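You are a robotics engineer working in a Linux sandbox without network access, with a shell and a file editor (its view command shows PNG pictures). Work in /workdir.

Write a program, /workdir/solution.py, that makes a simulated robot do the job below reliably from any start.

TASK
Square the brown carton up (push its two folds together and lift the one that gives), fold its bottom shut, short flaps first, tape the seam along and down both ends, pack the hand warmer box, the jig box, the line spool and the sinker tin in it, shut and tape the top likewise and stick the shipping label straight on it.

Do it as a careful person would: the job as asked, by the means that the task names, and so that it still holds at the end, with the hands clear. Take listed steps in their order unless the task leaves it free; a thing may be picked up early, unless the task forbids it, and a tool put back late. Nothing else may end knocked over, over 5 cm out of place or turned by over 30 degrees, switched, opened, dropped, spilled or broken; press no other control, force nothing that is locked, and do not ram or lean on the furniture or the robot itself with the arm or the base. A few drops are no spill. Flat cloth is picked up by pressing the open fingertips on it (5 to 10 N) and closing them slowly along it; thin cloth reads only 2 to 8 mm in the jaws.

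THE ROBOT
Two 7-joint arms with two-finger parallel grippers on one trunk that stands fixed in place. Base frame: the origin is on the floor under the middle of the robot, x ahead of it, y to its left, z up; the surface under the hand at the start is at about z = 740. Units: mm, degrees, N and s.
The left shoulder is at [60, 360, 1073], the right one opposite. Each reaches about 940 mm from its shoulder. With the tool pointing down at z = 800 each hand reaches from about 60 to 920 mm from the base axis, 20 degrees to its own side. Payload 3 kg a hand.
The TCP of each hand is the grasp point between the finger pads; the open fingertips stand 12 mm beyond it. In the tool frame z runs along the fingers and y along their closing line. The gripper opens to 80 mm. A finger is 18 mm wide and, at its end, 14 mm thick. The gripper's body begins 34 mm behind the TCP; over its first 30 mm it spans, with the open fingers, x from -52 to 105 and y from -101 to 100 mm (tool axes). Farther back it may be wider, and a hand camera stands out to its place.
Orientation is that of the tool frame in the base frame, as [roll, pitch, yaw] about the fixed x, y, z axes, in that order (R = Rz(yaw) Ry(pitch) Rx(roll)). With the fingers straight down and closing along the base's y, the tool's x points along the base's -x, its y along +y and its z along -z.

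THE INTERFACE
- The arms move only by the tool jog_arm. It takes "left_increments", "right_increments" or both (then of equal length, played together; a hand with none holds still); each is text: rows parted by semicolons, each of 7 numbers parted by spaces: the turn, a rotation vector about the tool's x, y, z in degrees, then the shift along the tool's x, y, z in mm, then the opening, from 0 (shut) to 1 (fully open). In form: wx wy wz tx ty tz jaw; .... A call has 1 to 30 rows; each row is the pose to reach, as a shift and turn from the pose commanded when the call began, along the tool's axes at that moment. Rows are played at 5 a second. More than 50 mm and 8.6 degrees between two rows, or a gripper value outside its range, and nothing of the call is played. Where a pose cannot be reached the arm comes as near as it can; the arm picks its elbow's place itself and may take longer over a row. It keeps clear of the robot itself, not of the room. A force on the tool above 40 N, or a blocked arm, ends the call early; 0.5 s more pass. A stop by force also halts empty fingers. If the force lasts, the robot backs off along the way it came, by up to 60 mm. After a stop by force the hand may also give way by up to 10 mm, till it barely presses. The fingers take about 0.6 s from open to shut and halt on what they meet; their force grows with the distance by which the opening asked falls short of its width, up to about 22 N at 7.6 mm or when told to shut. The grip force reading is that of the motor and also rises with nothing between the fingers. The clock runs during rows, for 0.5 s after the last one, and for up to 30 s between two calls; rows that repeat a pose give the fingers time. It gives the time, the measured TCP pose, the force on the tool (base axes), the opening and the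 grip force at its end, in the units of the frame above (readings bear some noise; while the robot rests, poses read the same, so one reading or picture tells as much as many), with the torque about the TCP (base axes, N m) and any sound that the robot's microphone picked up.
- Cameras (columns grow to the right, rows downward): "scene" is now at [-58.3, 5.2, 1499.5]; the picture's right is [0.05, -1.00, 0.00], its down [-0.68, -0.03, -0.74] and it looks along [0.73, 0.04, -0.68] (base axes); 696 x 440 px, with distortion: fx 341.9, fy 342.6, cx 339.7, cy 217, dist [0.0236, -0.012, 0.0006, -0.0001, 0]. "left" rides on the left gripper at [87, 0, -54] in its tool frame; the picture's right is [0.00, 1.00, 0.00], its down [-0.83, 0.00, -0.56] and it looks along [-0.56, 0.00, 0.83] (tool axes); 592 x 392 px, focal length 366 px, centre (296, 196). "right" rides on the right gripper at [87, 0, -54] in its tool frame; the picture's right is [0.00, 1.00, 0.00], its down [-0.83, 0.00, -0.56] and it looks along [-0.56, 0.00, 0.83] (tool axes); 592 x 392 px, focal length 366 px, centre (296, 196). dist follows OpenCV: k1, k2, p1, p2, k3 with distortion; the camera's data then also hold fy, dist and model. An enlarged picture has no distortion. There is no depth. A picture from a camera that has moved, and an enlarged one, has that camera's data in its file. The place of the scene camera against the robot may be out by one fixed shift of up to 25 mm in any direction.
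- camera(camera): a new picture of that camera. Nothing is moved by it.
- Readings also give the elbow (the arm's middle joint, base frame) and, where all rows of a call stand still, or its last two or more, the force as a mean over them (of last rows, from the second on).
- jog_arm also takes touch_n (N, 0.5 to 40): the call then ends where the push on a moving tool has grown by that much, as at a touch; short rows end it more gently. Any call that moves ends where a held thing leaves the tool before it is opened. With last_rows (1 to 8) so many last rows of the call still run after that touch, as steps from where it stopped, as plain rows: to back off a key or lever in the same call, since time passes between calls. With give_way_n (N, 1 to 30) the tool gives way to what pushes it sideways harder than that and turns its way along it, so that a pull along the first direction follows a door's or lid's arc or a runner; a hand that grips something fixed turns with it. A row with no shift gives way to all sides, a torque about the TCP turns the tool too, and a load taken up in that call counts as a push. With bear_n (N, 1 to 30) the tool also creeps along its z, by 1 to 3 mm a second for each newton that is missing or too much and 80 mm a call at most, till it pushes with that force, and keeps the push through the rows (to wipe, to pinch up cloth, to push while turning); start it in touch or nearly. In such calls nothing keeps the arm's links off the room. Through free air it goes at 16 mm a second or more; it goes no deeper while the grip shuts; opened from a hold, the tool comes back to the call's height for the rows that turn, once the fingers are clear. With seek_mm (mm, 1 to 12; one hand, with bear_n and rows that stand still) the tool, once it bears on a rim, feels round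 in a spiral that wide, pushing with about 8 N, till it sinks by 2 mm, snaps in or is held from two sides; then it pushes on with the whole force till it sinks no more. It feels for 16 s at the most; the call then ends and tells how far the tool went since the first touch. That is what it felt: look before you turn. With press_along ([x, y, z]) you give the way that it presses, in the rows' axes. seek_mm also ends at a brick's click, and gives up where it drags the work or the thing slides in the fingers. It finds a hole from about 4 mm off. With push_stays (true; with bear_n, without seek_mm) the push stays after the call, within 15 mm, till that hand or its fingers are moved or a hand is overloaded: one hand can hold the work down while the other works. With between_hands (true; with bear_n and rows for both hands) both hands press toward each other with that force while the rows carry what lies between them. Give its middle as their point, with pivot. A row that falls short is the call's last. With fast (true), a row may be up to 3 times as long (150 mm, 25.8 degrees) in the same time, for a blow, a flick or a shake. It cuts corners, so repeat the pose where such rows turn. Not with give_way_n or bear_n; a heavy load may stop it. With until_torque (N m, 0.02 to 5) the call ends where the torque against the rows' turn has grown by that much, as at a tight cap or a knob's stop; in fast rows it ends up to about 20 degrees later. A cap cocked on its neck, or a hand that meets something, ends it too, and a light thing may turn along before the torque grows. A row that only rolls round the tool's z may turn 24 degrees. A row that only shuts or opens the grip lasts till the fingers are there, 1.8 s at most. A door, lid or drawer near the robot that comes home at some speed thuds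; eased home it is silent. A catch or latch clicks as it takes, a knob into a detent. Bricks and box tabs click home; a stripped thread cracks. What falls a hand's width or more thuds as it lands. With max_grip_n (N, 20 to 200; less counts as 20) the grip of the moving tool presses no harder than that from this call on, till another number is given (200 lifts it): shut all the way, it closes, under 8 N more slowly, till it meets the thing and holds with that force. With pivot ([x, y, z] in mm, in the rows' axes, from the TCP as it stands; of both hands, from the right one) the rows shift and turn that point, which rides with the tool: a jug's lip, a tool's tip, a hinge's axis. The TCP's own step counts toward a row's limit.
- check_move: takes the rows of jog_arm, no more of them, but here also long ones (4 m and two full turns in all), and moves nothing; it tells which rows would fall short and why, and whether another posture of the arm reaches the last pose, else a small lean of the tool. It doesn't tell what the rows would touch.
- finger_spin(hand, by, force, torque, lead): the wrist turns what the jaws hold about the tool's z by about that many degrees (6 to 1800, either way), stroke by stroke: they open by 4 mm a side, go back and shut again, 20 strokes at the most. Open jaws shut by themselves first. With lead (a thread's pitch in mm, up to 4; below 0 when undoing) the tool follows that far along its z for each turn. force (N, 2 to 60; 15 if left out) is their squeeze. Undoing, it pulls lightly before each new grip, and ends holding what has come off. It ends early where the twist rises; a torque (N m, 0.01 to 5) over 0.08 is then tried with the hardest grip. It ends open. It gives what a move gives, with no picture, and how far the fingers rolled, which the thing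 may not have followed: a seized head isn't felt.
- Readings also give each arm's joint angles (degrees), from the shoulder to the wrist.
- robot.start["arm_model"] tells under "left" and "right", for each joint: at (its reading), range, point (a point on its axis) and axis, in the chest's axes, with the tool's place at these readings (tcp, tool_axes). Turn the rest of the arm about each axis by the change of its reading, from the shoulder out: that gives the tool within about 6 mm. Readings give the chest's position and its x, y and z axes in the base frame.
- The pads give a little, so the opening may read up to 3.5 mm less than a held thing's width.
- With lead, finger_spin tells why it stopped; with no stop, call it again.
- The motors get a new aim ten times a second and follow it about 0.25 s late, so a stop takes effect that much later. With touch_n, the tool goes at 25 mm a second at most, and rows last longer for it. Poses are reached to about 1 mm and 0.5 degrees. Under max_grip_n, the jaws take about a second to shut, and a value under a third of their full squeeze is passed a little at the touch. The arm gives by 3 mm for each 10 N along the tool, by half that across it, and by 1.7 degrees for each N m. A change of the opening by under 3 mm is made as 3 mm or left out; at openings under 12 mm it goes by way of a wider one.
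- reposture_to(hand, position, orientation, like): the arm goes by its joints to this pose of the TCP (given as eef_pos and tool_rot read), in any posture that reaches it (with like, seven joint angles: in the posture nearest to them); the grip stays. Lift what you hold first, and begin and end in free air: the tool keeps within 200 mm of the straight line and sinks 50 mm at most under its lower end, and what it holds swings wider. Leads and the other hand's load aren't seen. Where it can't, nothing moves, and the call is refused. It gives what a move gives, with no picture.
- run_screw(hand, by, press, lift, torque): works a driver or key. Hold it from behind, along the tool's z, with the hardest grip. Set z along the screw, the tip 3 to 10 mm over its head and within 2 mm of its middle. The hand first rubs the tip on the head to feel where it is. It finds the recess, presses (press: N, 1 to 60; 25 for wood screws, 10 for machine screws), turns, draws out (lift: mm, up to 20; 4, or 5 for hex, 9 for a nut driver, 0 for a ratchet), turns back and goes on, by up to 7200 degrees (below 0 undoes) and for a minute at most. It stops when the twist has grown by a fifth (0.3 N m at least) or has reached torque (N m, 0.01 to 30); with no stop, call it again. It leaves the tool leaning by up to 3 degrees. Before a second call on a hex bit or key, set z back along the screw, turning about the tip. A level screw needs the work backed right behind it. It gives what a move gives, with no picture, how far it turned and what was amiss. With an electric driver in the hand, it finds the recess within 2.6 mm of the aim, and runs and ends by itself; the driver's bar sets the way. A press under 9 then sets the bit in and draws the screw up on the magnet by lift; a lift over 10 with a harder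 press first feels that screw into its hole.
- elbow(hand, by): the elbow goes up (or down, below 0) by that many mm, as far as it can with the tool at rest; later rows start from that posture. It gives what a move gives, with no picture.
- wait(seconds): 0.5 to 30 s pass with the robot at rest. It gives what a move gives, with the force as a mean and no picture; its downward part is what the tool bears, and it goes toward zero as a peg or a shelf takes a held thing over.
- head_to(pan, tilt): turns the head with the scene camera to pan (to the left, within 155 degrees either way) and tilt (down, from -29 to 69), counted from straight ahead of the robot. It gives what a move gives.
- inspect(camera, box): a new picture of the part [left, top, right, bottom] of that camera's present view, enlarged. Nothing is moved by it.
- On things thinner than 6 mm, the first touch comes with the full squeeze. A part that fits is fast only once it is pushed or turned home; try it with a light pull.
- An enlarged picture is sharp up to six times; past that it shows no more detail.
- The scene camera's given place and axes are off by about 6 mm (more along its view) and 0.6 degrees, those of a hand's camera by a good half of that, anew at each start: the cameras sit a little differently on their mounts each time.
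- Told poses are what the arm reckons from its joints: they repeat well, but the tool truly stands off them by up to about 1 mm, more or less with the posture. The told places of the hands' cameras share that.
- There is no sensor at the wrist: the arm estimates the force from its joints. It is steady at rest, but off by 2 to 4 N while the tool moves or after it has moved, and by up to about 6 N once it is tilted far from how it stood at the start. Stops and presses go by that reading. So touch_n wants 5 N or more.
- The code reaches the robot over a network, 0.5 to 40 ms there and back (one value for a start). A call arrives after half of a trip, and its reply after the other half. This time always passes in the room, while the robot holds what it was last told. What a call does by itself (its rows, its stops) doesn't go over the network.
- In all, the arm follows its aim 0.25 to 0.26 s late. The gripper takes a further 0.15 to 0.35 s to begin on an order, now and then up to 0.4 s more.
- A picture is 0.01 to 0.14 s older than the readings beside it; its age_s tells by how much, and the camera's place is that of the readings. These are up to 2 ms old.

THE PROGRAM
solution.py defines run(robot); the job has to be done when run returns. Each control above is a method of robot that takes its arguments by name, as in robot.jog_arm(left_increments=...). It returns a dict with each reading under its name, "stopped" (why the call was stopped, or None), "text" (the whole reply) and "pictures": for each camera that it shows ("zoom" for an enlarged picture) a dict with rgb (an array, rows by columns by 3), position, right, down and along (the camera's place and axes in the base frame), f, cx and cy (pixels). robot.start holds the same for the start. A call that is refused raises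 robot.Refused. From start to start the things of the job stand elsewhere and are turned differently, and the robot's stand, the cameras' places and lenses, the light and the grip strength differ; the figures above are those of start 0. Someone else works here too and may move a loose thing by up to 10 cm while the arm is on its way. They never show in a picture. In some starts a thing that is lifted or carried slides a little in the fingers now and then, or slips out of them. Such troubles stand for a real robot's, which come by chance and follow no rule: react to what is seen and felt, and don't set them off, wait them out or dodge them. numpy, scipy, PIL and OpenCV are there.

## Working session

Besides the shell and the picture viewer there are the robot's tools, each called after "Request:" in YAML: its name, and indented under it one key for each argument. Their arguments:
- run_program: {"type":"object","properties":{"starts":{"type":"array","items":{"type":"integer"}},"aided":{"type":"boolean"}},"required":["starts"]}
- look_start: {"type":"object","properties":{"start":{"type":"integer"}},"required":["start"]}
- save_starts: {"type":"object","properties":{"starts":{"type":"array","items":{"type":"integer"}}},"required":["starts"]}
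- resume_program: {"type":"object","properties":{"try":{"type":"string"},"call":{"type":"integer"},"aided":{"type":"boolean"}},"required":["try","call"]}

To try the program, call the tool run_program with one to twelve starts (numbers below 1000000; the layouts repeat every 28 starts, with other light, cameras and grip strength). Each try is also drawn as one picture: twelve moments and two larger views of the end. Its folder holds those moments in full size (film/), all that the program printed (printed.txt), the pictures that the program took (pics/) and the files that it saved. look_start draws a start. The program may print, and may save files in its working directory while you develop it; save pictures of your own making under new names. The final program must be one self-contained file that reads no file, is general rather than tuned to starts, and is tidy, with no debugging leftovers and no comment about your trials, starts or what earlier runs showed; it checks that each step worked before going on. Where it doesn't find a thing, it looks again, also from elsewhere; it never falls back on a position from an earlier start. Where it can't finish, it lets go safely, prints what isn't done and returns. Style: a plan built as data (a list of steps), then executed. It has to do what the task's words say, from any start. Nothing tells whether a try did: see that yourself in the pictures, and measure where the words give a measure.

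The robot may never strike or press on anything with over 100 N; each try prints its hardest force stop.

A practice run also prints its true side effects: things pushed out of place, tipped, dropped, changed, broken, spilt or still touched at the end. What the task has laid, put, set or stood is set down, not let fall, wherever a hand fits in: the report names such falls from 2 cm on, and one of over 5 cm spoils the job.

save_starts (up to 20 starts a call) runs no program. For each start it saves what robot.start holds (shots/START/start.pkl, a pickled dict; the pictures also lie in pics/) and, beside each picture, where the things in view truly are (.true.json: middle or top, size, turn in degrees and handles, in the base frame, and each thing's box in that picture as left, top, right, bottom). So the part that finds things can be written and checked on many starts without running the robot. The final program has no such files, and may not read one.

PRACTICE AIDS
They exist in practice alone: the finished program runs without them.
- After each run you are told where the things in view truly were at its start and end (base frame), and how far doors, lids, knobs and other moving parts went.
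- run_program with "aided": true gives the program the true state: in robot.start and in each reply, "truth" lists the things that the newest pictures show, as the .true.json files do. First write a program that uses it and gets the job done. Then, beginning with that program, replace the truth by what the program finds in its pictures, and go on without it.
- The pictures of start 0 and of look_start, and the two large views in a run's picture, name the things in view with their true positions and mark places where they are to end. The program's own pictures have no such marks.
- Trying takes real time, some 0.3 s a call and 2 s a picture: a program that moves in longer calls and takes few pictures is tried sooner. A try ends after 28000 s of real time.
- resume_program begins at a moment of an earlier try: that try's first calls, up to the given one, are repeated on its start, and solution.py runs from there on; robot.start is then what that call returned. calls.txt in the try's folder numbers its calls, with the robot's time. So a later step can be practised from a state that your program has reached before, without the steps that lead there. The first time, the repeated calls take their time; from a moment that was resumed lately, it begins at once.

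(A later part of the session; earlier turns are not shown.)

Request:
run_program:
  starts: [18,28,29,30,31,32,33,35,36,42]
  aided: true

```text
start 18: the program ran to its end; ended at 1047 s after 606 calls; force stops 0; side effects: hand warmer box was let fall 2 cm into its place; jig box was let fall 2 cm into its place; picture: runs/080_start18/film.png
truly, at the start (base frame, mm): brown carton middle [577.0, -214.0, 742.0], turned -88.0 degrees; hand warmer box middle [748.0, 114.0, 757.0], turned -139.0 degrees; brown carton inside top [532.0, -216.0, 818.0], turned -88.0 degrees; jig box middle [548.0, 1.0, 753.0], turned -70.0 degrees; line spool middle [508.0, 196.0, 752.0], turned -27.0 degrees; sinker tin middle [584.0, 105.0, 754.0], turned -165.0 degrees; shipping label middle [770.0, -32.0, 815.0], turned -81.0 degrees; brown carton back wall middle [582.0, -364.0, 751.0], turned to 178.0 degrees (shut 90.0, open 0.0); brown carton back bottom flap middle [494.0, -367.0, 751.0], turned to 0.0 degrees (shut 90.0, open 0.0); brown carton back top flap middle [671.0, -361.0, 751.0], turned to 0.0 degrees (shut 90.0, open 0.0); brown carton left wall middle [576.0, -189.0, 748.0], turned to 2.0 degrees (shut 90.0, open 0.0); brown carton front bottom flap middle [488.0, -218.0, 742.0], turned to 0.0 degrees (shut 90.0, open 0.0); brown carton left bottom flap middle [491.0, -192.0, 748.0], turned to 0.0 degrees (shut 90.0, open 0.0); brown carton front top flap middle [666.0, -211.0, 742.0], turned to 0.0 degrees (shut 90.0, open 0.0); brown carton left top flap middle [661.0, -186.0, 748.0], turned to 0.0 degrees (shut 90.0, open 0.0); blue tape gun middle [661.0, -571.0, 769.0], turned 15.0 degrees
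truly, at the end (base frame, mm): brown carton middle [598.0, 119.0, 792.0], turned -71.0 degrees; shipping label middle [556.0, 109.0, 845.0], turned -161.0 degrees; brown carton left top flap middle [505.0, 153.0, 839.0], turned to 90.0 degrees (shut 90.0, open 0.0)
truly, parts that move: brown carton back wall turns from 90 (shut) to 0 (open) degrees: 178 at the start, 45 to 178 on the way, 90.7 at the end; brown carton back bottom flap turns from 90 (shut) to 0 (open) degrees: 0 at the start, -2.9 to 90.3 on the way, 90 at the end; brown carton back top flap turns from 90 (shut) to 0 (open) degrees: 0 at the start, -87.8 to 90.3 on the way, 90.1 at the end; brown carton left wall turns from 90 (shut) to 0 (open) degrees: 2 at the start, 2 to 135.1 on the way, 89.3 at the end; brown carton front bottom flap turns from 90 (shut) to 0 (open) degrees: 0 at the start, 0 to 90.3 on the way, 90 at the end; brown carton left bottom flap turns from 90 (shut) to 0 (open) degrees: 0 at the start, 0 to 142.5 on the way, 89.7 at the end; brown carton front top flap turns from 90 (shut) to 0 (open) degrees: 0 at the start, -85.1 to 90.3 on the way, 90.3 at the end; brown carton left top flap turns from 90 (shut) to 0 (open) degrees: 0 at the start, -79.4 to 138.7 on the way, 90 at the end
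0@0; 1@31 [580. -60.] 118; 2@31; 3@105; 4@126; 5@146; drift 1 0.3 -1.9 -2.4 -0.1 -0.3 -0.5 -0.1 -8.1 0.1 off 0/47 -1/47 6@159 snap; 7@230; 8@257; 9@278; 10@295; 11@309; 12@339; 13@368; 14@397; 15@429; 16@450; drift 1 0.6 -2.0 -2.4 -0.5 -0.4 -0.3 -0.1 -6.9 -0.1 off -1/47 -1/47 17@463 snap; label [12.3  1.  -0.1  3.7] 0.72 0.02 stuck (array([2.2, 5.9]), np.float64(0.0)) 18@534; 19@605;

start 28: the program ran to its end; ended at 1091 s after 624 calls; force stops 0; side effects: sinker tin was let fall 3 cm into its place; picture: runs/080_start28/film.png
truly, at the start (base frame, mm): brown carton middle [750.0, -175.0, 742.0], turned -90.0 degrees; hand warmer box middle [611.0, 194.0, 757.0], turned 17.0 degrees; brown carton inside top [705.0, -175.0, 818.0], turned -90.0 degrees; jig box middle [848.0, 223.0, 753.0], turned -110.0 degrees; line spool middle [742.0, 150.0, 752.0], turned -27.0 degrees; sinker tin middle [672.0, -3.0, 754.0], turned -27.0 degrees; shipping label middle [858.0, 48.0, 815.0], turned -84.0 degrees; brown carton left bottom flap middle [665.0, -150.0, 748.0], turned to 0.0 degrees (shut 90.0, open 0.0); brown carton front bottom flap middle [661.0, -175.0, 742.0], turned to 0.0 degrees (shut 90.0, open 0.0); brown carton back bottom flap middle [661.0, -325.0, 751.0], turned to 0.0 degrees (shut 90.0, open 0.0); brown carton right bottom flap middle [665.0, -350.0, 744.0], turned to -0.0 degrees (shut 90.0, open 0.0); brown carton left wall middle [750.0, -150.0, 748.0], turned to 2.0 degrees (shut 90.0, open 0.0); brown carton back wall middle [750.0, -325.0, 751.0], turned to 178.0 degrees (shut 90.0, open 0.0); brown carton left top flap middle [835.0, -150.0, 748.0], turned to 0.0 degrees (shut 90.0, open 0.0); brown carton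 front top flap middle [839.0, -175.0, 742.0], turned to 0.0 degrees (shut 90.0, open 0.0); brown carton back top flap middle [839.0, -325.0, 751.0], turned to 0.0 degrees (shut 90.0, open 0.0)
truly, at the end (base frame, mm): brown carton middle [789.0, -105.0, 792.0], turned -61.0 degrees; shipping label middle [746.0, -126.0, 845.0], turned -151.0 degrees
truly, parts that move: brown carton left bottom flap turns from 90 (shut) to 0 (open) degrees: 0 at the start, 0 to 142.7 on the way, 89.7 at the end; brown carton front bottom flap turns from 90 (shut) to 0 (open) degrees: 0 at the start, 0 to 90.3 on the way, 90 at the end; brown carton back bottom flap turns from 90 (shut) to 0 (open) degrees: 0 at the start, -2.9 to 90.3 on the way, 90 at the end; brown carton right bottom flap turns from 90 (shut) to 0 (open) degrees: -0 at the start, -0 to 141.8 on the way, 89.7 at the end; brown carton left wall turns from 90 (shut) to 0 (open) degrees: 2 at the start, 2 to 135.1 on the way, 89.6 at the end; brown carton back wall turns from 90 (shut) to 0 (open) degrees: 178 at the start, 45 to 178 on the way, 90.4 at the end; brown carton left top flap turns from 90 (shut) to 0 (open) degrees: 0 at the start, -80.1 to 138.6 on the way, 89.9 at the end; brown carton front top flap turns from 90 (shut) to 0 (open) degrees: 0 at the start, -85.3 to 90.3 on the way, 90.3 at the end
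0@0; 1@32 [670. -60.] 122; 2@32; 3@124; 4@145; 5@165; drift 1 0.7 -1.1 -0.1 0.0 -0.6 -0.6 0.0 -8.2 -0.4 off -0/48 -2/48 6@180 snap; 7@250; 8@278; 9@299; 10@319; 11@335; 12@366; 13@395; 14@424; 15@454; 16@471; drift 1 0.9 -1.0 -0.0 -0.1 -0.7 -0.6 0.1 -7.4 -0.1 off -2/48 -1/47 17@485 snap; label [ 9.2 -1.1 -0.1  8.4] 0.71 0.0 stuck (array([-2.7,  2.4]), np.float64(0.2)) 18@556; 19@623;

start 29: the program ran to its end; ended at 1103 s after 632 calls; force stops 0; side effects: hand warmer box was let fall 2 cm into its place; jig box was let fall 2 cm into its place; line spool was let fall 3 cm into its place; picture: runs/080_start29/film.png
truly, at the start (base frame, mm): brown carton middle [720.0, -203.0, 742.0], turned -100.0 degrees; hand warmer box middle [801.0, 170.0, 757.0], turned 7.0 degrees; brown carton inside top [676.0, -195.0, 818.0], turned -100.0 degrees; jig box middle [557.0, -24.0, 753.0], turned -173.0 degrees; line spool middle [656.0, 238.0, 752.0], turned -60.0 degrees; sinker tin middle [668.0, 31.0, 754.0], turned 74.0 degrees; shipping label middle [840.0, -2.0, 815.0], turned -76.0 degrees; brown carton back bottom flap middle [606.0, -334.0, 751.0], turned to 0.0 degrees (shut 90.0, open 0.0); brown carton back wall middle [694.0, -350.0, 751.0], turned to 178.0 degrees (shut 90.0, open 0.0); brown carton back top flap middle [781.0, -366.0, 751.0], turned to 0.0 degrees (shut 90.0, open 0.0); brown carton front bottom flap middle [633.0, -187.0, 742.0], turned to 0.0 degrees (shut 90.0, open 0.0); brown carton left bottom flap middle [641.0, -163.0, 748.0], turned to 0.0 degrees (shut 90.0, open 0.0); brown carton left wall middle [725.0, -178.0, 748.0], turned to 2.0 degrees (shut 90.0, open 0.0); blue tape gun middle [746.0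, -576.0, 769.0], turned 4.0 degrees; brown carton front top flap middle [808.0, -218.0, 742.0], turned to 0.0 degrees (shut 90.0, open 0.0); brown carton left top flap middle [808.0, -193.0, 748.0], turned to 0.0 degrees (shut 90.0, open 0.0)
truly, at the end (base frame, mm): brown carton middle [710.0, -188.0, 792.0], turned -80.0 degrees; shipping label middle [661.0, -195.0, 845.0], turned -170.0 degrees; brown carton right top flap middle [644.0, -264.0, 839.0], turned to 90.0 degrees (shut 90.0, open 0.0)
truly, parts that move: brown carton back bottom flap turns from 90 (shut) to 0 (open) degrees: 0 at the start, -2.9 to 90.3 on the way, 90 at the end; brown carton back wall turns from 90 (shut) to 0 (open) degrees: 178 at the start, 45 to 178 on the way, 90.4 at the end; brown carton back top flap turns from 90 (shut) to 0 (open) degrees: 0 at the start, -87.3 to 90.3 on the way, 90 at the end; brown carton front bottom flap turns from 90 (shut) to 0 (open) degrees: 0 at the start, 0 to 90.3 on the way, 90 at the end; brown carton left bottom flap turns from 90 (shut) to 0 (open) degrees: 0 at the start, 0 to 137.1 on the way, 89.7 at the end; brown carton left wall turns from 90 (shut) to 0 (open) degrees: 2 at the start, 2 to 135.1 on the way, 89.6 at the end; brown carton front top flap turns from 90 (shut) to 0 (open) degrees: 0 at the start, -83.7 to 90.3 on the way, 90.3 at the end; brown carton left top flap turns from 90 (shut) to 0 (open) degrees: 0 at the start, -80.2 to 138.7 on the way, 90 at the end
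0@0; 1@31 [630. -60.] 120; 2@31; 3@136; 4@157; 5@177; drift 1 0.8 -1.0 -0.2 0.0 -0.9 -0.7 -0.1 -8.6 -0.2 off -0/48 -2/48 6@190 snap; 7@260; 8@287; 9@308; 10@326; 11@342; 12@374; 13@403; 14@432; 15@463; 16@480; drift 1 0.8 -2.1 -0.4 -0.2 -0.5 -0.9 0.1 -8.8 -0.0 off -2/48 -2/48 17@493 snap; label [ 8.7 -0.9 -0.   6.7] 0.7 0.01 stuck (array([-2.2,  1.9]), np.float64(0.2)) 18@563; 19@631;

start 30: the program ran to its end; ended at 1284 s after 769 calls; force stops 0; side effects: jig box was let fall 3 cm into its place; picture: runs/080_start30/film.png
truly, at the start (base frame, mm): brown carton middle [700.0, -175.0, 742.0], turned -90.0 degrees; hand warmer box middle [741.0, 0.0, 757.0], turned -15.0 degrees; brown carton inside top [655.0, -175.0, 818.0], turned -90.0 degrees; jig box middle [578.0, -2.0, 753.0], turned -20.0 degrees; line spool middle [732.0, 141.0, 752.0], turned 130.0 degrees; sinker tin middle [624.0, 101.0, 754.0], turned -124.0 degrees; shipping label middle [880.0, 47.0, 815.0], turned -60.0 degrees; brown carton back bottom flap middle [611.0, -325.0, 751.0], turned to 0.0 degrees (shut 90.0, open 0.0); brown carton front bottom flap middle [611.0, -175.0, 742.0], turned to 0.0 degrees (shut 90.0, open 0.0); brown carton left bottom flap middle [615.0, -150.0, 748.0], turned to 0.0 degrees (shut 90.0, open 0.0); brown carton right bottom flap middle [615.0, -350.0, 744.0], turned to -0.0 degrees (shut 90.0, open 0.0); brown carton back wall middle [700.0, -325.0, 751.0], turned to 178.0 degrees (shut 90.0, open 0.0); brown carton left wall middle [700.0, -150.0, 748.0], turned to 2.0 degrees (shut 90.0, open 0.0); label feeder middle [902.0, 60.0, 777.0], turned -60.0 degrees; brown carton back top flap middle [789.0, -325.0, 751.0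], turned to 0.0 degrees (shut 90.0, open 0.0); brown carton left top flap middle [785.0, -150.0, 748.0], turned to 0.0 degrees (shut 90.0, open 0.0)
truly, at the end (base frame, mm): brown carton middle [676.0, -195.0, 792.0], turned -90.0 degrees; shipping label middle [630.0, -194.0, 845.0], turned -180.0 degrees; brown carton right top flap middle [599.0, -259.0, 839.0], turned to 89.9 degrees (shut 90.0, open 0.0)
truly, parts that move: brown carton back bottom flap turns from 90 (shut) to 0 (open) degrees: 0 at the start, -2.8 to 90.3 on the way, 90 at the end; brown carton front bottom flap turns from 90 (shut) to 0 (open) degrees: 0 at the start, 0 to 90.3 on the way, 90 at the end; brown carton left bottom flap turns from 90 (shut) to 0 (open) degrees: 0 at the start, 0 to 138.9 on the way, 89.7 at the end; brown carton right bottom flap turns from 90 (shut) to 0 (open) degrees: -0 at the start, -0 to 141.1 on the way, 89.7 at the end; brown carton back wall turns from 90 (shut) to 0 (open) degrees: 178 at the start, 45 to 178 on the way, 90.3 at the end; brown carton left wall turns from 90 (shut) to 0 (open) degrees: 2 at the start, 2 to 135.1 on the way, 89.7 at the end; brown carton back top flap turns from 90 (shut) to 0 (open) degrees: 0 at the start, -88.5 to 90.3 on the way, 90 at the end; brown carton left top flap turns from 90 (shut) to 0 (open) degrees: 0 at the start, -80.2 to 138.6 on the way, 89.9 at the end
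0@0; 1@31 [630. -60.] 120; square the carton up: stopped in row 4 (left hand): the held thing left the tool; the commanded pose is now the measured one
   at #73
rests 4852/0.55/0.00 3115/0.56/0.10 1258/0.46/0.24 2@31; 3@151; 4@172; 5@192; tape the bottom: stopped (right hand): the held thing left the tool; the commanded pose is now the measured one
   at #223
rests 15196/0.89/0.01 10505/0.75/0.12 9035/0.53/0.10 13278/0.82/0.08 drift 1 -0.8 0.8 -0.4 -0.1 -1.4 -2.1 -1.3 -8.8 -1.0 off -0/48 -2/48 6@205 snap; 7@337; 8@364; 9@385; 10@403; pack the hand warmer box: stopped in row 4 (left hand): the held thing left the tool; the commanded pose is now the measured one
   at #428
rests 5359/0.56/0.00 4367/0.59/0.03 2423/0.50/0.16 11@419; 12@481; 13@510; 14@538; 15@570; 16@587; tape the top: stopped (right hand): the held thing left the tool; the commanded pose is now the measured one
   at #617
rests 13786/0.90/0.02 11397/0.76/0.12 10806/0.77/0.09 11626/0.75/0.11 drift 3 -1.2 0.4 0.3 -0.2 -1.2 -2.3 -1.5 -9.5 -0.6 off -2/47 -0/48 17@600 snap; label [ 7.5 -1.8  0.2 10.4] 0.71 0.02 stuck (array([1.6, 1.7]), np.float64(0.7)) 18@702; 19@768;

start 31: the program ran to its end; ended at 1067 s after 601 calls; force stops 0; side effects: hand warmer box was let fall 3 cm into its place; line spool was let fall 2 cm into its place; picture: runs/080_start31/film.png
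truly, at the start (base frame, mm): brown carton middle [680.0, -193.0, 742.0], turned -91.0 degrees; hand warmer box middle [614.0, -12.0, 757.0], turned -22.0 degrees; brown carton inside top [635.0, -192.0, 818.0], turned -91.0 degrees; jig box middle [824.0, 158.0, 753.0], turned -8.0 degrees; line spool middle [620.0, 108.0, 752.0], turned -127.0 degrees; sinker tin middle [563.0, 214.0, 754.0], turned -3.0 degrees; shipping label middle [887.0, 15.0, 815.0], turned -76.0 degrees; brown carton back bottom flap middle [589.0, -341.0, 751.0], turned to 0.0 degrees (shut 90.0, open 0.0); brown carton front bottom flap middle [591.0, -191.0, 742.0], turned to 0.0 degrees (shut 90.0, open 0.0); brown carton left bottom flap middle [595.0, -166.0, 748.0], turned to 0.0 degrees (shut 90.0, open 0.0); brown carton back wall middle [678.0, -343.0, 751.0], turned to 178.0 degrees (shut 90.0, open 0.0); brown carton left wall middle [680.0, -167.0, 748.0], turned to 2.0 degrees (shut 90.0, open 0.0); brown carton back top flap middle [766.0, -344.0, 751.0], turned to 0.0 degrees (shut 90.0, open 0.0); brown carton left top flap middle [765.0, -169.0, 748.0], turned to 0.0 degrees (shut 90.0, open 0.0); brown carton front top flap middle [768.0, -194.0, 742.0], turned to 0.0 degrees (shut 90.0, open 0.0)
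truly, at the end (base frame, mm): brown carton middle [776.0, -167.0, 792.0], turned -71.0 degrees; shipping label middle [733.0, -179.0, 845.0], turned -159.0 degrees
truly, parts that move: brown carton back bottom flap turns from 90 (shut) to 0 (open) degrees: 0 at the start, -2.9 to 90.3 on the way, 90 at the end; brown carton front bottom flap turns from 90 (shut) to 0 (open) degrees: 0 at the start, 0 to 90.3 on the way, 90 at the end; brown carton left bottom flap turns from 90 (shut) to 0 (open) degrees: 0 at the start, 0 to 143.5 on the way, 89.7 at the end; brown carton back wall turns from 90 (shut) to 0 (open) degrees: 178 at the start, 45 to 178 on the way, 90.6 at the end; brown carton left wall turns from 90 (shut) to 0 (open) degrees: 2 at the start, 2 to 135.1 on the way, 89.4 at the end; brown carton back top flap turns from 90 (shut) to 0 (open) degrees: 0 at the start, -88.1 to 90.3 on the way, 90 at the end; brown carton left top flap turns from 90 (shut) to 0 (open) degrees: 0 at the start, -80.7 to 138.6 on the way, 89.9 at the end; brown carton front top flap turns from 90 (shut) to 0 (open) degrees: 0 at the start, -85.1 to 90.3 on the way, 90.2 at the end
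0@0; 1@31 [630. -60.] 120; 2@31; 3@88; 4@109; 5@129; drift 1 0.2 -0.7 0.1 0.0 -1.2 -0.8 -0.3 -9.1 -0.3 off 0/47 -2/47 6@142 snap; 7@210; 8@237; 9@258; bend the long top flaps apart: a hand ran into something
   at #282
10@276; 11@310; 12@341; 13@369; 14@398; 15@430; 16@447; drift 0 -0.1 -0.8 -0.2 0.1 -1.9 -1.8 -1.1 -9.6 -0.3 off 0/47 -1/47 17@465 snap; label [ 9.8 -0.6  1.3  8.2] 0.72 0.01 stuck (array([0.3, 4.9]), np.float64(2.1)) 18@533; 19@600;

start 32: the program ran to its end; ended at 1123 s after 652 calls; force stops 0; side effects: hand warmer box was let fall 3 cm into its place; jig box was let fall 2 cm into its place; line spool was let fall 3 cm into its place; sinker tin was let fall 2 cm into its place; picture: runs/080_start32/film.png
truly, at the start (base frame, mm): hand warmer box middle [580.0, 122.0, 757.0], turned 11.0 degrees; brown carton inside top [655.0, -225.0, 818.0], turned -90.0 degrees; jig box middle [649.0, -49.0, 753.0], turned -124.0 degrees; line spool middle [784.0, 137.0, 752.0], turned 129.0 degrees; sinker tin middle [675.0, 191.0, 754.0], turned 10.0 degrees; shipping label middle [839.0, -30.0, 815.0], turned -77.0 degrees; brown carton back bottom flap middle [611.0, -375.0, 751.0], turned to 0.0 degrees (shut 90.0, open 0.0); brown carton back wall middle [700.0, -375.0, 751.0], turned to 178.0 degrees (shut 90.0, open 0.0); brown carton front bottom flap middle [611.0, -225.0, 742.0], turned to 0.0 degrees (shut 90.0, open 0.0); brown carton left bottom flap middle [615.0, -200.0, 748.0], turned to 0.0 degrees (shut 90.0, open 0.0); brown carton left wall middle [700.0, -200.0, 748.0], turned to 2.0 degrees (shut 90.0, open 0.0); brown carton back top flap middle [789.0, -375.0, 751.0], turned to 0.0 degrees (shut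 90.0, open 0.0); brown carton front top flap middle [789.0, -225.0, 742.0], turned to 0.0 degrees (shut 90.0, open 0.0); brown carton left top flap middle [785.0, -200.0, 748.0], turned to 0.0 degrees (shut 90.0, open 0.0); label feeder middle [865.0, -24.0, 777.0], turned -77.0 degrees; blue tape gun middle [808.0, -571.0, 769.0], turned 33.0 degrees
truly, at the end (base frame, mm): brown carton middle [706.0, 113.0, 792.0], turned -80.0 degrees; shipping label middle [657.0, 107.0, 845.0], turned -171.0 degrees; brown carton left top flap middle [620.0, 163.0, 839.0], turned to 89.9 degrees (shut 90.0, open 0.0)
truly, parts that move: brown carton back bottom flap turns from 90 (shut) to 0 (open) degrees: 0 at the start, -2.9 to 90.3 on the way, 90 at the end; brown carton back wall turns from 90 (shut) to 0 (open) degrees: 178 at the start, 45 to 178 on the way, 90.5 at the end; brown carton front bottom flap turns from 90 (shut) to 0 (open) degrees: 0 at the start, 0 to 90.3 on the way, 90 at the end; brown carton left bottom flap turns from 90 (shut) to 0 (open) degrees: 0 at the start, 0 to 143 on the way, 89.7 at the end; brown carton left wall turns from 90 (shut) to 0 (open) degrees: 2 at the start, 2 to 135.1 on the way, 89.5 at the end; brown carton back top flap turns from 90 (shut) to 0 (open) degrees: 0 at the start, -87.7 to 90.3 on the way, 90 at the end; brown carton front top flap turns from 90 (shut) to 0 (open) degrees: 0 at the start, -83.8 to 90.3 on the way, 90.2 at the end; brown carton left top flap turns from 90 (shut) to 0 (open) degrees: 0 at the start, -79.6 to 138.6 on the way, 89.9 at the end
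0@0; 1@31 [630. -60.] 120; 2@31; 3@127; 4@149; 5@169; drift 3 -0.8 -1.7 -0.0 -0.0 -2.6 -3.0 -2.6 -9.8 -2.0 off -2/48 -2/48 6@182 snap; 7@253; 8@280; 9@301; 10@319; 11@335; 12@370; 13@399; 14@427; 15@458; 16@475; drift 3 -1.8 push 11 -1.9 0.1 -0.1 -2.4 -2.4 -2.1 -9.4 -2.9 off -2/48 -2/48 17@488 snap; label [ 8.5  2.1  0.6 -7. ] 0.73 0.01 stuck (array([-2.5,  2.7]), np.float64(-0.9)) 18@562; 19@651;

start 33: the program ran to its end; ended at 1292 s after 807 calls; force stops 0; side effects: line spool was let fall 3 cm into its place; picture: runs/080_start33/film.png
truly, at the start (base frame, mm): brown carton middle [700.0, -275.0, 742.0], turned -90.0 degrees; hand warmer box middle [671.0, 143.0, 757.0], turned 179.0 degrees; brown carton inside top [655.0, -275.0, 818.0], turned -90.0 degrees; jig box middle [562.0, -116.0, 753.0], turned -97.0 degrees; line spool middle [578.0, 75.0, 752.0], turned 61.0 degrees; sinker tin middle [748.0, -6.0, 754.0], turned 147.0 degrees; shipping label middle [878.0, -162.0, 815.0], turned -89.0 degrees; brown carton back bottom flap middle [611.0, -425.0, 751.0], turned to 0.0 degrees (shut 90.0, open 0.0); brown carton front bottom flap middle [611.0, -275.0, 742.0], turned to 0.0 degrees (shut 90.0, open 0.0); brown carton back wall middle [700.0, -425.0, 751.0], turned to 178.0 degrees (shut 90.0, open 0.0); brown carton left bottom flap middle [615.0, -250.0, 748.0], turned to 0.0 degrees (shut 90.0, open 0.0); brown carton left wall middle [700.0, -250.0, 748.0], turned to 2.0 degrees (shut 90.0, open 0.0); brown carton back top flap middle [789.0, -425.0, 751.0], turned to 0.0 degrees (shut 90.0, open 0.0); brown carton front top flap middle [789.0, -275.0, 742.0], turned to 0.0 degrees (shut 90.0, open 0.0);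 brown carton left top flap middle [785.0, -250.0, 748.0], turned to 0.0 degrees (shut 90.0, open 0.0)
truly, at the end (base frame, mm): brown carton middle [686.0, 16.0, 792.0], turned -61.0 degrees; hand warmer box middle [607.0, 44.0, 764.0], turned -136.0 degrees; brown carton inside top [619.0, -22.0, 748.0], turned -61.0 degrees; jig box middle [637.0, -81.0, 760.0], turned 48.0 degrees; line spool middle [573.0, -39.0, 758.0], turned 129.0 degrees; sinker tin middle [665.0, -3.0, 759.0], turned 24.0 degrees; shipping label middle [594.0, -38.0, 845.0], turned 30.0 degrees
truly, parts that move: brown carton back bottom flap turns from 90 (shut) to 0 (open) degrees: 0 at the start, -2.9 to 90.3 on the way, 90 at the end; brown carton front bottom flap turns from 90 (shut) to 0 (open) degrees: 0 at the start, 0 to 90.3 on the way, 90 at the end; brown carton back wall turns from 90 (shut) to 0 (open) degrees: 178 at the start, 45 to 178 on the way, 90.7 at the end; brown carton left bottom flap turns from 90 (shut) to 0 (open) degrees: 0 at the start, 0 to 144.1 on the way, 89.7 at the end; brown carton left wall turns from 90 (shut) to 0 (open) degrees: 2 at the start, 2 to 135.1 on the way, 89.3 at the end; brown carton back top flap turns from 90 (shut) to 0 (open) degrees: 0 at the start, -87.3 to 90.3 on the way, 90.2 at the end; brown carton front top flap turns from 90 (shut) to 0 (open) degrees: 0 at the start, -84.3 to 90.3 on the way, 90.2 at the end; brown carton left top flap turns from 90 (shut) to 0 (open) degrees: 0 at the start, -80.1 to 138.6 on the way, 89.9 at the end
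rests 2720/0.69/0.12 1744/0.70/0.16 rests 2852/0.71/0.11 1823/0.71/0.15 rests 2823/0.70/0.12 1816/0.71/0.16 rests 2684/0.69/0.12 1694/0.69/0.16 rests 2806/0.71/0.12 1776/0.71/0.16 rests 2838/0.71/0.12 1800/0.71/0.16 rests 2826/0.70/0.11 1758/0.70/0.16 rests 2601/0.69/0.14 1637/0.68/0.17 rests 2832/0.70/0.11 1805/0.71/0.16 rests 2751/0.71/0.13 1733/0.70/0.16 find the things: the line spool is nowhere to be seen
   at #119
0@0; 1@150 [630. -60.] 120; 2@150; 3@262; 4@283; 5@303; drift 3 -0.1 -0.9 0.0 -0.1 -1.1 -1.7 -0.8 -9.5 -1.2 off 1/47 -2/47 6@316 snap; 7@384; 8@411; 9@432; 10@450; 11@465; 12@499; 13@527; 14@556; 15@586; 16@603; tape the top: stopped in row 4 (right hand): the held thing left the tool; the commanded pose is now the measured one
   at #626
rests 15514/0.93/0.00 9163/0.66/0.12 8017/0.58/0.19 10315/0.68/0.08 tape the top: stopped in row 4 (right hand): the held thing left the tool; the commanded pose is now the measured one
   at #653
rests 15488/0.92/0.00 9142/0.66/0.13 7967/0.58/0.19 10238/0.67/0.08 drift 0 -0.3 -0.7 -0.2 0.3 -1.0 -0.7 -0.8 -9.1 -0.8 off 0/47 0/47 17@616 snap; label [ 8.1 -3.1  0.4 10.7] 0.7 0.02 stuck (array([ 0.6, -1.6]), np.float64(0.5)) 18@738; 19@806;

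start 35: the program ran to its end; ended at 1055 s after 605 calls; force stops 0; side effects: hand warmer box was let fall 2 cm into its place; jig box was let fall 2 cm into its place; line spool was let fall 3 cm into its place; sinker tin was let fall 3 cm into its place; picture: runs/080_start35/film.png
truly, at the start (base frame, mm): brown carton middle [700.0, -175.0, 742.0], turned -90.0 degrees; hand warmer box middle [740.0, -1.0, 757.0], turned -17.0 degrees; brown carton inside top [655.0, -175.0, 818.0], turned -90.0 degrees; jig box middle [606.0, 30.0, 753.0], turned -114.0 degrees; line spool middle [702.0, 122.0, 752.0], turned -131.0 degrees; sinker tin middle [656.0, 227.0, 754.0], turned 165.0 degrees; shipping label middle [845.0, 104.0, 815.0], turned -96.0 degrees; brown carton front bottom flap middle [611.0, -175.0, 742.0], turned to 0.0 degrees (shut 90.0, open 0.0); brown carton left bottom flap middle [615.0, -150.0, 748.0], turned to 0.0 degrees (shut 90.0, open 0.0); brown carton back bottom flap middle [611.0, -325.0, 751.0], turned to 0.0 degrees (shut 90.0, open 0.0); brown carton right bottom flap middle [615.0, -350.0, 744.0], turned to -0.0 degrees (shut 90.0, open 0.0); brown carton left wall middle [700.0, -150.0, 748.0], turned to 2.0 degrees (shut 90.0, open 0.0); brown carton back wall middle [700.0, -325.0, 751.0], turned to 178.0 degrees (shut 90.0, open 0.0); brown carton left top flap middle [785.0, -150.0, 748.0], turned to 0.0 degrees (shut 90.0, open 0.0); brown carton front top flap middle [789.0, -175.0, 742.0], turned to 0.0 degrees (shut 90.0, open 0.0); brown carton back top flap middle [789.0, -325.0, 751.0], turned to 0.0 degrees (shut 90.0, open 0.0)
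truly, at the end (base frame, mm): brown carton middle [701.0, -24.0, 792.0], turned -63.0 degrees; shipping label middle [656.0, -42.0, 845.0], turned -153.0 degrees
truly, parts that move: brown carton front bottom flap turns from 90 (shut) to 0 (open) degrees: 0 at the start, 0 to 90.3 on the way, 90 at the end; brown carton left bottom flap turns from 90 (shut) to 0 (open) degrees: 0 at the start, 0 to 138 on the way, 89.7 at the end; brown carton back bottom flap turns from 90 (shut) to 0 (open) degrees: 0 at the start, -2.9 to 90.3 on the way, 90 at the end; brown carton right bottom flap turns from 90 (shut) to 0 (open) degrees: -0 at the start, -0 to 143.3 on the way, 89.7 at the end; brown carton left wall turns from 90 (shut) to 0 (open) degrees: 2 at the start, 2 to 135.1 on the way, 89.8 at the end; brown carton back wall turns from 90 (shut) to 0 (open) degrees: 178 at the start, 45 to 178 on the way, 90.2 at the end; brown carton left top flap turns from 90 (shut) to 0 (open) degrees: 0 at the start, -80.6 to 138.6 on the way, 90 at the end; brown carton front top flap turns from 90 (shut) to 0 (open) degrees: 0 at the start, -84.7 to 90.3 on the way, 90.3 at the end
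0@0; 1@32 [630. -60.] 120; 2@32; 3@112; 4@133; 5@153; drift 1 2.5 -0.4 0.2 -0.3 -0.4 -0.4 -0.2 -6.3 -0.1 off 0/48 -2/48 6@166 snap; 7@233; 8@260; 9@281; 10@299; 11@334; 12@365; 13@395; 14@423; 15@454; 16@471; drift 2 2.5 -0.2 0.3 -0.0 -0.6 -0.2 0.0 -6.1 0.2 off 0/47 -0/48 17@484 snap, rip, snap; label [ 9.9  0.5 -0.1 -7.3] 0.68 0.0 stuck (array([-3.3,  3.7]), np.float64(0.3)) 18@553; 19@604;

start 36: the program ran to its end; ended at 949 s after 543 calls; force stops 0; side effects: none; picture: runs/080_start36/film.png
truly, at the start (base frame, mm): brown carton middle [650.0, -275.0, 742.0], turned -90.0 degrees; hand warmer box middle [679.0, -59.0, 757.0], turned 100.0 degrees; brown carton inside top [605.0, -275.0, 818.0], turned -90.0 degrees; jig box middle [522.0, -41.0, 753.0], turned -115.0 degrees; line spool middle [749.0, 35.0, 752.0], turned -80.0 degrees; sinker tin middle [522.0, 67.0, 754.0], turned -108.0 degrees; shipping label middle [796.0, -90.0, 815.0], turned -93.0 degrees; brown carton front bottom flap middle [561.0, -275.0, 742.0], turned to 0.0 degrees (shut 90.0, open 0.0); brown carton back bottom flap middle [561.0, -425.0, 751.0], turned to 0.0 degrees (shut 90.0, open 0.0); brown carton left bottom flap middle [565.0, -250.0, 748.0], turned to 0.0 degrees (shut 90.0, open 0.0); brown carton right bottom flap middle [565.0, -450.0, 744.0], turned to -0.0 degrees (shut 90.0, open 0.0); brown carton left wall middle [650.0, -250.0, 748.0], turned to 2.0 degrees (shut 90.0, open 0.0); brown carton back wall middle [650.0, -425.0, 751.0], turned to 178.0 degrees (shut 90.0, open 0.0); brown carton left top flap middle [735.0, -250.0, 748.0], turned to 0.0 degrees (shut 90.0, open 0.0); brown carton front top flap middle [739.0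, -275.0, 742.0], turned to 0.0 degrees (shut 90.0, open 0.0); brown carton back top flap middle [739.0, -425.0, 751.0], turned to 0.0 degrees (shut 90.0, open 0.0)
truly, at the end (base frame, mm): brown carton middle [661.0, -27.0, 792.0], turned -68.0 degrees; hand warmer box middle [589.0, -3.0, 764.0], turned 42.0 degrees; brown carton inside top [590.0, -56.0, 748.0], turned -68.0 degrees; jig box middle [594.0, -115.0, 760.0], turned -140.0 degrees; line spool middle [826.0, 86.0, 752.0], turned -76.0 degrees; sinker tin middle [519.0, 200.0, 754.0], turned -83.0 degrees; shipping label middle [796.0, -90.0, 815.0], turned -93.0 degrees; label feeder middle [822.0, -91.0, 777.0], turned -93.0 degrees; brown carton front top flap middle [688.0, -16.0, 868.0], turned to -49.9 degrees (shut 90.0, open 0.0); brown carton front bottom flap middle [625.0, -42.0, 742.0], turned to 90.1 degrees (shut 90.0, open 0.0); brown carton left bottom flap middle [567.0, 1.0, 745.0], turned to 89.8 degrees (shut 90.0, open 0.0); brown carton left wall middle [552.0, 36.0, 792.0], turned to 88.2 degrees (shut 90.0, open 0.0); brown carton right bottom flap middle [613.0, -118.0, 746.0], turned to 89.8 degrees (shut 90.0, open 0.0); brown carton left top flap middle [541.0, 61.0, 866.0], turned to -46.3 degrees (shut 90.0, open 0.0); brown carton right wall middle [629.0, -153.0, 792.0], turned to 88.2 degrees (shut 90.0, open 0.0); brown carton back bottom flap middle [555.0, -75.0, 742.0], turned to 90.0 degrees (shut 90.0, open 0.0)
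truly, parts that move: brown carton front bottom flap turns from 90 (shut) to 0 (open) degrees: 0 at the start, 0 to 90.3 on the way, 90.1 at the end; brown carton back bottom flap turns from 90 (shut) to 0 (open) degrees: 0 at the start, -2.9 to 90.3 on the way, 90 at the end; brown carton left bottom flap turns from 90 (shut) to 0 (open) degrees: 0 at the start, 0 to 143.7 on the way, 89.8 at the end; brown carton right bottom flap turns from 90 (shut) to 0 (open) degrees: -0 at the start, -0 to 144.5 on the way, 89.8 at the end; brown carton left wall turns from 90 (shut) to 0 (open) degrees: 2 at the start, 2 to 135.1 on the way, 88.2 at the end; brown carton back wall turns from 90 (shut) to 0 (open) degrees: 178 at the start, 45 to 178 on the way, 91.8 at the end; brown carton left top flap turns from 90 (shut) to 0 (open) degrees: 0 at the start, -79.9 to 0 on the way, -46.3 at the end; brown carton front top flap turns from 90 (shut) to 0 (open) degrees: 0 at the start, -85.3 to 1.2 on the way, -49.9 at the end
0@0; 1@31 [590. -60.] 118; square the carton up: the left hand fell short of its pose
   at #63
2@31; 3@154; 4@176; 5@196; drift 1 -0.0 -0.4 -0.3 0.3 -1.0 -1.3 -1.2 -9.3 0.1 off -0/48 -1/49 6@209 snap; 7@279; 8@306; 9@327; 10@344; 11@358; 12@388; pack the line spool: the left hand fell short of its pose
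   at #423
pack the line spool: the left hand fell short of its pose
   at #441
pack the line spool: the left hand fell short of its pose
   at #458
pack the line spool: the left hand fell short of its pose
   at #475
pack the line spool: the left hand fell short of its pose
   at #492
pack the line spool: the left hand fell short of its pose
   at #509
pack the line spool: the left hand fell short of its pose
   at #526
pack the line spool: the left hand fell short of its pose
   at #543

start 42: the program ran to its end; ended at 1107 s after 649 calls; force stops 0; side effects: hand warmer box was let fall 2 cm into its place; jig box was let fall 2 cm into its place; line spool was let fall 3 cm into its place; sinker tin was let fall 3 cm into its place; picture: runs/080_start42/film.png
truly, at the start (base frame, mm): hand warmer box middle [609.0, 2.0, 757.0], turned 73.0 degrees; brown carton inside top [654.0, -171.0, 818.0], turned -85.0 degrees; jig box middle [492.0, 48.0, 753.0], turned -170.0 degrees; line spool middle [489.0, 226.0, 752.0], turned -120.0 degrees; sinker tin middle [618.0, 207.0, 754.0], turned 88.0 degrees; shipping label middle [720.0, 108.0, 815.0], turned -112.0 degrees; brown carton back bottom flap middle [624.0, -324.0, 751.0], turned to 0.0 degrees (shut 90.0, open 0.0); brown carton right bottom flap middle [630.0, -349.0, 744.0], turned to -0.0 degrees (shut 90.0, open 0.0); brown carton front bottom flap middle [610.0, -175.0, 742.0], turned to 0.0 degrees (shut 90.0, open 0.0); brown carton left bottom flap middle [611.0, -149.0, 748.0], turned to 0.0 degrees (shut 90.0, open 0.0); brown carton back wall middle [712.0, -316.0, 751.0], turned to 178.0 degrees (shut 90.0, open 0.0); label feeder middle [744.0, 98.0,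 777.0], turned -112.0 degrees; blue tape gun middle [636.0, -487.0, 769.0], turned -8.0 degrees; brown carton left wall middle [696.0, -141.0, 748.0], turned to 2.0 degrees (shut 90.0, open 0.0); brown carton back top flap middle [801.0, -307.0, 751.0], turned to 0.0 degrees (shut 90.0, open 0.0); brown carton front top flap middle [787.0, -158.0, 742.0], turned to 0.0 degrees (shut 90.0, open 0.0)
truly, at the end (base frame, mm): brown carton middle [679.0, -15.0, 792.0], turned -70.0 degrees; shipping label middle [637.0, -33.0, 845.0], turned -160.0 degrees
truly, parts that move: brown carton back bottom flap turns from 90 (shut) to 0 (open) degrees: 0 at the start, -2.9 to 90.3 on the way, 90 at the end; brown carton right bottom flap turns from 90 (shut) to 0 (open) degrees: -0 at the start, -0 to 142.4 on the way, 89.7 at the end; brown carton front bottom flap turns from 90 (shut) to 0 (open) degrees: 0 at the start, 0 to 90.3 on the way, 90 at the end; brown carton left bottom flap turns from 90 (shut) to 0 (open) degrees: 0 at the start, 0 to 145 on the way, 89.7 at the end; brown carton back wall turns from 90 (shut) to 0 (open) degrees: 178 at the start, 45 to 178 on the way, 90.6 at the end; brown carton left wall turns from 90 (shut) to 0 (open) degrees: 2 at the start, 2 to 135.1 on the way, 89.4 at the end; brown carton back top flap turns from 90 (shut) to 0 (open) degrees: 0 at the start, -87.6 to 90.3 on the way, 90.1 at the end; brown carton front top flap turns from 90 (shut) to 0 (open) degrees: 0 at the start, -85.7 to 90.3 on the way, 90.2 at the end
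0@0; 1@31 [590. -60.] 118; square the carton up: the fingers missed the sinker tin
   at #41
2@31; 3@168; 4@190; 5@210; drift 1 0.9 climb -0.8 -0.1 0.1 -1.0 -0.4 -0.5 -8.3 -0.6 off 0/47 -2/47 6@223 snap; 7@288; 8@314; 9@335; bend the long top flaps apart: a hand ran into something
   at #356
10@351; 11@381; 12@412; 13@442; 14@472; 15@504; 16@521; drift 1 0.5 climb -0.8 -0.1 -0.1 -0.8 -1.0 -0.2 -8.0 -0.2 off -2/48 -1/47 17@534 snap; label [4.3 0.3 0.  9.4] 0.5 0.0 stuck (array([ 1.1, -1.9]), np.float64(-0.3)) 18@600; 19@648;
```

```bash
cd /workdir && awk '/^[0-9]/{n=$1} n>=414&&n<=426' runs/080_start36/log.txt | cut -c1-230; echo; awk '/^[0-9]/{n=$1} n>=57&&n<=66' runs/080_start36/log.txt | cut -c1-230; cat src/z_aid.py | head -60
```

```text
414 t0 ins {'camera': 'scene', 'box': [220, 140, 445, 313]} |  | 2.56 times; it has an f, cx and cy of its own
415 t0 ins {'camera': 'left', 'box': [98, 60, 460, 338]} |  | 1.41 times; it has an f, cx and cy of its own
416 t0 ins {'camera': 'right', 'box': [118, 43, 495, 333]} |  | 1.35 times; it has an f, cx and cy of its own
# fit 163479 0.88 0.002
#   C 592 -58 112 88 -48 -45 -54 -46 err [ 1.8 -2.2] 0.3 in=590,-56,748/-68
# STEP 13 pack the line spool
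417 t717 jog l4 q24,-35,-28,133,3,73,-71 | L 466,383,1198 F1,0,1 g0 R 466,-463,1198 F2,0,-0 g0 | 
418 t719 rep l q23,-11,-24,110,8,73,-28 d3 | L 593,353,1218 F2,2,2 g0 R 466,-463,1198 F1,1,0 g0 | 
419 t721 rep l q23,14,-21,87,13,73,14 d2 | L 713,282,1177 F1,2,1 g0 R 466,-463,1198 F3,-1,1 g0 | 
420 t722 rep l q23,39,-18,65,18,74,57 d1 | L 798,190,1074 F1,-1,0 g0 R 466,-463,1198 F2,-1,1 g0 | 
421 t724 rep l q23,63,-15,42,24,74,100 d3 | L 826,101,926 F0,1,0 g0 R 466,-463,1198 F2,-1,0 g0 | 
422 t731 jog l4 q22,84,-16,24,27,70,102 | L 825,81,785 F2,2,1 g0 R 466,-463,1198 F2,-1,2 g0 | 
423 t732 jog l4 q22,83,-16,26,27,69,102 | L 825,81,785 F0,2,1 g0 R 466,-463,1198 F2,-1,2 g0 | left hand out of reach, approached as far as the arm can: row 1 (row 1: the arm is stretched; short by 4.0 mm and 0.0 degrees)
# TROUBLE the left hand fell short of its pose
424 t733 jog r4 q1,-28,-19,128,11,78,-89 | L 825,81,785 F1,2,1 g0 R 466,-463,1198 F1,-1,2 g40 | 
425 t735 jog l4 q22,83,-16,26,27,69,102 | L 825,81,785 F0,1,1 g40 R 466,-463,1198 F1,-1,2 g40 | 
426 t738 jog l9 q26,65,-23,38,31,78,100 | L 824,86,945 F1,1,-0 g40 R 466,-463,1198 F2,-1,-1 g40 | 

57 t84 rep l q22,56,2,58,-1,66,-29 d2 | L 779,53,895 F-0,0,0 g78 R 636,-657,1076 F1,-0,0 g80 | 
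58 t0 cam {'camera': 'left'} |  | taken
# SEEN line spool [0.7 0.9 0. ] -0.5
59 t89 jog l4 q21,56,4,57,-4,67,-28 | L 778,53,895 F-1,0,0 g0 R 636,-657,1076 F0,-1,1 g80 | 
60 t91 rep l q21,59,-2,52,5,69,15 d0 | L 798,76,901 F1,-2,-1 g0 R 636,-657,1076 F1,-1,0 g80 | 
61 t92 rep l q22,61,-8,47,14,71,57 d1 | L 814,93,912 F1,1,1 g0 R 636,-657,1076 F0,-1,-0 g80 | 
62 t94 rep l q23,63,-15,42,24,74,100 d4 | L 827,101,926 F-1,2,1 g0 R 636,-657,1076 F0,-2,0 g80 | 
63 t100 jog l4 q20,84,-10,23,20,71,103 | L 826,84,796 F1,0,2 g0 R 636,-657,1076 F2,-2,0 g80 | left hand out of reach, approached as far as the arm can: row 4 (row 4: the arm is stretched; short by 11.0 mm and 0.0 degrees)
# TROUBLE the left hand fell short of its pose
64 t102 jog l4 q20,84,-10,23,20,71,103 | L 826,84,796 F2,0,2 g40 R 636,-657,1076 F2,-2,0 g80 | 
65 t104 jog l9 q22,66,-13,34,22,79,103 | L 826,89,955 F2,-1,0 g40 R 636,-657,1076 F1,-1,0 g80 | 
66 t106 rep l q22,40,-17,58,17,78,60 d1 | L 801,178,1099 F1,1,-0 g40 R 637,-657,1075 F1,-2,0 g80 | 


# ---- development only
class Log:
    STD=('time','left_','right_','left joints','right joints','chest','head pan','stops so far')
    def __init__(s,robot):
        s._r=robot; s.start=robot.start; s.Refused=robot.Refused; s.f=open('log.txt','w'); s.n=0; s.truth={}; s.hist=[]; s.mv={}; s.head=None; s.see(robot.start)
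    def see(s,r):
        if 'truth' in r:
            t=r['truth']; t=t['things'] if isinstance(t,dict) else t
            for x in t:
                o=s.mv.setdefault(x['name'],x)
                if 'carton' not in x['name'] and 'centre' in x and x['name'] not in s.held() and (math.dist(o['centre'],x['centre'])>3 or abs(wrap(o['yaw']-x['yaw']))>3): s.mv[x['name']]=x; s.say('MOVED',x['name'],*x['centre'],x['yaw'])
            s.truth.update({x['name']:x for x in t}); s.now={x['name']:x for x in t}; s.hist.append((s.n,s.now))
    def held(s): return [{GUN:'blue tape gun'}.get(n,n) for n in s.job.held.values()] if 'job' in s.__dict__ else []
    def recent(s):
        return {k:v for n,T in s.hist if n>s.n-3 for k,v in T.items()}
    def say(s,*a): s.f.write('# '+' '.join(str(x) for x in a)+'\n'); s.f.flush()
    def __getattr__(s,k):
        fn=getattr(s._r,k)
        def call(**kw):
            try: r=fn(**kw)
            except s.Refused as e:
                s.say('REFUSED',k,str(e)[:200],np.round(kw.get('like',0))); raise
            s.n+=1; s.see(r)
            if k=='camera' and kw['camera']=='scene': s.head=r['pictures']['scene']
            f=lambda v,k=1:','.join('%.0f'%(x*k) for x in v)
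            st=' '.join('%s %s F%s g%.0f'%(h[0].upper(),f(r[h+'_eef_pos']),f(r[h+'_contact_force']),r[h+'_finger_gap']) for h in ('left','right')) if 'left_eef_pos' in r else ''
            ex=''
            if k=='reposture_to': ex='%s q%s d%.0f'%(kw['hand'][0],f(kw['like']),np.abs(vec(*r[kw['hand']+'_joint angles'])-kw['like']).max())
            elif k=='jog_arm': ex=' '.join('%s%d q%s'%(h[0],kw[h+'_increments'].count(';')+1,f(r[h+'_joint angles'])) for h in HANDS if h+'_increments' in kw)
            else: ex=str(kw)
            s.f.write('%d t%.0f %s %s | %s | %s\n'%(s.n,r.get('time',0),k[:3],ex,st,' / '.join(l for l in r['text'].split('\n') if not l.startswith(s.STD))[:260])); s.f.flush()
            return r
        return call
def st(m,tag=''):
    r=m.last; f=lambda v,k=1:','.join('%.0f'%(x*k) for x in v)
    print(tag,'#%d'%m.robot.n,*['%s %s F%s g%.1f'%(h[0].upper(),f(r[h+'_eef_pos']),f(r[h+'_contact_force']),r[h+'_finger_gap']) for h in HANDS],*[h[7:] for h in m.heard]); m.heard.clear()
def angles(T):
    out=[]
    for k,v in T.items():
        if 'now' in v and abs(v['now'])>1.5 and 'wall' not in k: out.append('%s=%.0f'%(''.join(w[0] for w in k.split()[2:]),v['now']))
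    if 'brown carton inside' in T: out.append('in=%d,%d,%d/%d'%(*T['brown carton inside'].get('top'),T['brown carton inside'].get('yaw')))
    return ' '.join(sorted(out))
def dproj(pic,P):
    d=np.asarray(P,float)-vec(*pic['position']); z=d@vec(*pic['along'])
    return pic['cx']+pic['f']*(d@vec(*pic['right']))/z,pic['cy']+pic['f']*(d@vec(*pic['down']))/z
def peek(m,P,half=200):
    if not hasattr(m,'pic0'): m.pic0=m.robot.camera(camera='scene')['pictures']['scene']
    pic=m.pic0; u,v=dproj(pic,P); w=half*pic['f']/np.linalg.norm(P-vec(*pic['position'])); h=w*.64
    m.robot.inspect(camera='scene',box=[int(u-w),int(v-h),int(u+w),int(v+h)]); return m.robot.now
```

```bash
cd /workdir && cat dev/pc.py; awk '/^[0-9]/{n=$1} n>=0&&n<=30' runs/080_start33/log.txt | grep -v " rep " | cut -c1-150; awk '/^[0-9]/{n=$1} n>=117&&n<=152' runs/080_start33/log.txt | grep -v " rep " | cut -c1-150; ls runs/080_start33/pics | head -20
```

```text
import sys,glob,re
from PIL import Image,ImageEnhance
# pc.py run:call ... : the picture taken at that logged call (matched by order), centre crop
out=[]
for a in sys.argv[1:]:
    run,call,*z=a.split(':'); d=glob.glob('/workdir/runs/%s*'%run)[0]
    calls=[int(l.split()[0]) for l in open(d+'/log.txt') if re.match(r'\d+ t\d+ (ins|cam)',l)]
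    fs=[f for f in sorted(glob.glob(d+'/pics/*.png'),key=lambda f:int(f.split('/')[-1].split('_')[0]))]
    k=min(range(len(calls)),key=lambda k:abs(calls[k]-int(call)))
    f=fs[k-len(calls)]; print(calls[k],f.split('/')[-1],end='; ')
    i=Image.open(f).convert('RGB'); w,h=i.size; s=int(h*(float(z[0]) if z else .42))
    out.append(ImageEnhance.Brightness(i.crop((w//2-s,h//2-s,w//2+s,h//2+s)).resize((400,400),Image.LANCZOS)).enhance(1.3))
W=Image.new('RGB',(400*min(3,len(out)),400*((len(out)+2)//3)))
for n,i in enumerate(out): W.paste(i,(400*(n%3),400*(n//3)))
W.save('/workdir/pics/m.png')
# STEP 0 find the things
6 t9 hea {'pan': -6, 'tilt': 44} | L 466,383,1199 F1,1,-0 g80 R 466,-463,1198 F0,0,-0 g80 | 
7 t0 cam {'camera': 'scene'} |  | taken
8 t0 ins {'camera': 'scene', 'box': [197, 88, 527, 342]} |  | 1.75 times; it has an f, cx and cy of its own
#   C 698 -257 90 0 -0 -0 -0 0 err [-1.6 18. ] 0.2 in=655,-275,818/-90
# SEEN shipping label [-0.3 19.4  0. ] -0.4
# SEEN hand warmer box [-0.9 22.9  0. ] 0.3
# SEEN jig box [-3.1 19.8  0. ] -0.1
# SEEN line spool [-0.7 23.1  0. ] -0.5
# SEEN sinker tin [-0.6 21.3  0. ] -0.3
9 t0 ins {'camera': 'scene', 'box': [220, 170, 384, 296]} |  | 3.51 times; it has an f, cx and cy of its own
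10 t0 ins {'camera': 'scene', 'box': [327, 157, 479, 274]} |  | 3.78 times; it has an f, cx and cy of its own
11 t0 ins {'camera': 'scene', 'box': [406, 134, 549, 244]} |  | 4.02 times; it has an f, cx and cy of its own
16 t0 cam {'camera': 'left'} |  | taken
20 t0 cam {'camera': 'left'} |  | taken
25 t0 cam {'camera': 'right'} |  | taken
29 t0 cam {'camera': 'right'} |  | taken
119 t0 cam {'camera': 'right'} |  | taken
# TROUBLE the line spool is nowhere to be seen
124 t150 hea {'pan': -6, 'tilt': 44} | L 466,383,1198 F-0,0,0 g80 R 466,-463,1199 F-0,1,-1 g80 | 
125 t0 cam {'camera': 'scene'} |  | taken
126 t0 ins {'camera': 'scene', 'box': [189, 86, 525, 344]} |  | 1.72 times; it has an f, cx and cy of its own
#   C 703 -276 91 -1 -0 0 0 -0 err [ 2.8 -1.3] 1.1 in=655,-275,818/-90
# SEEN shipping label [-3.9  0.9  0. ] -0.1
# SEEN hand warmer box [-3.3 -2.5  0. ] 0.6
# SEEN jig box [-0.3 -1.1  0. ] -0.1
# SEEN line spool [-1.  -1.6  0. ] 0.4
# SEEN sinker tin [-3.2 -1.1  0. ] 0.2
127 t0 ins {'camera': 'scene', 'box': [218, 168, 385, 297]} |  | 3.43 times; it has an f, cx and cy of its own
128 t0 ins {'camera': 'scene', 'box': [326, 156, 480, 274]} |  | 3.74 times; it has an f, cx and cy of its own
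129 t0 ins {'camera': 'scene', 'box': [405, 134, 549, 245]} |  | 3.99 times; it has an f, cx and cy of its own
134 t0 cam {'camera': 'left'} |  | taken
138 t0 cam {'camera': 'left'} |  | taken
143 t0 cam {'camera': 'right'} |  | taken
147 t0 cam {'camera': 'right'} |  | taken
150 t0 cam {'camera': 'right'} |  | taken
#   C 702 -275 90 0 -2 1 1 -0 err [ 1.8 -0.1] 0.3 in=655,-275,818/-90
# SEEN tape gun [2.5 2.6 0. ] 0.2
# SEEN shipping label [-2.7  0.9  0. ] -0.6
# SEEN hand warmer box [-0.4 -1.5  0. ] 0.9
# SEEN jig box [1.5 0.7 0. ] 0.3
# SEEN line spool [ 1.2 -0.3  0. ] -0.2
# SEEN sinker tin [-1.4  0.1  0. ] 0.2
# STEP 1 choose a place to work
# STEP 2 square the carton up
151 t187 jog l4 q-2,-31,-8,132,16,75,-83 | L 466,383,1198 F-0,-0,1 g76 R 676,-672,1055 F0,1,-0 g80 | 
000_left.json
000_left.png
000_right.json
000_right.png
000_scene.json
000_scene.png
008_scene.json
008_scene.png
009_zoom.json
009_zoom.png
010_zoom.json
010_zoom.png
011_zoom.json
011_zoom.png
012_zoom.json
012_zoom.png
018_left.json
018_left.png
023_left.json
023_left.png
```

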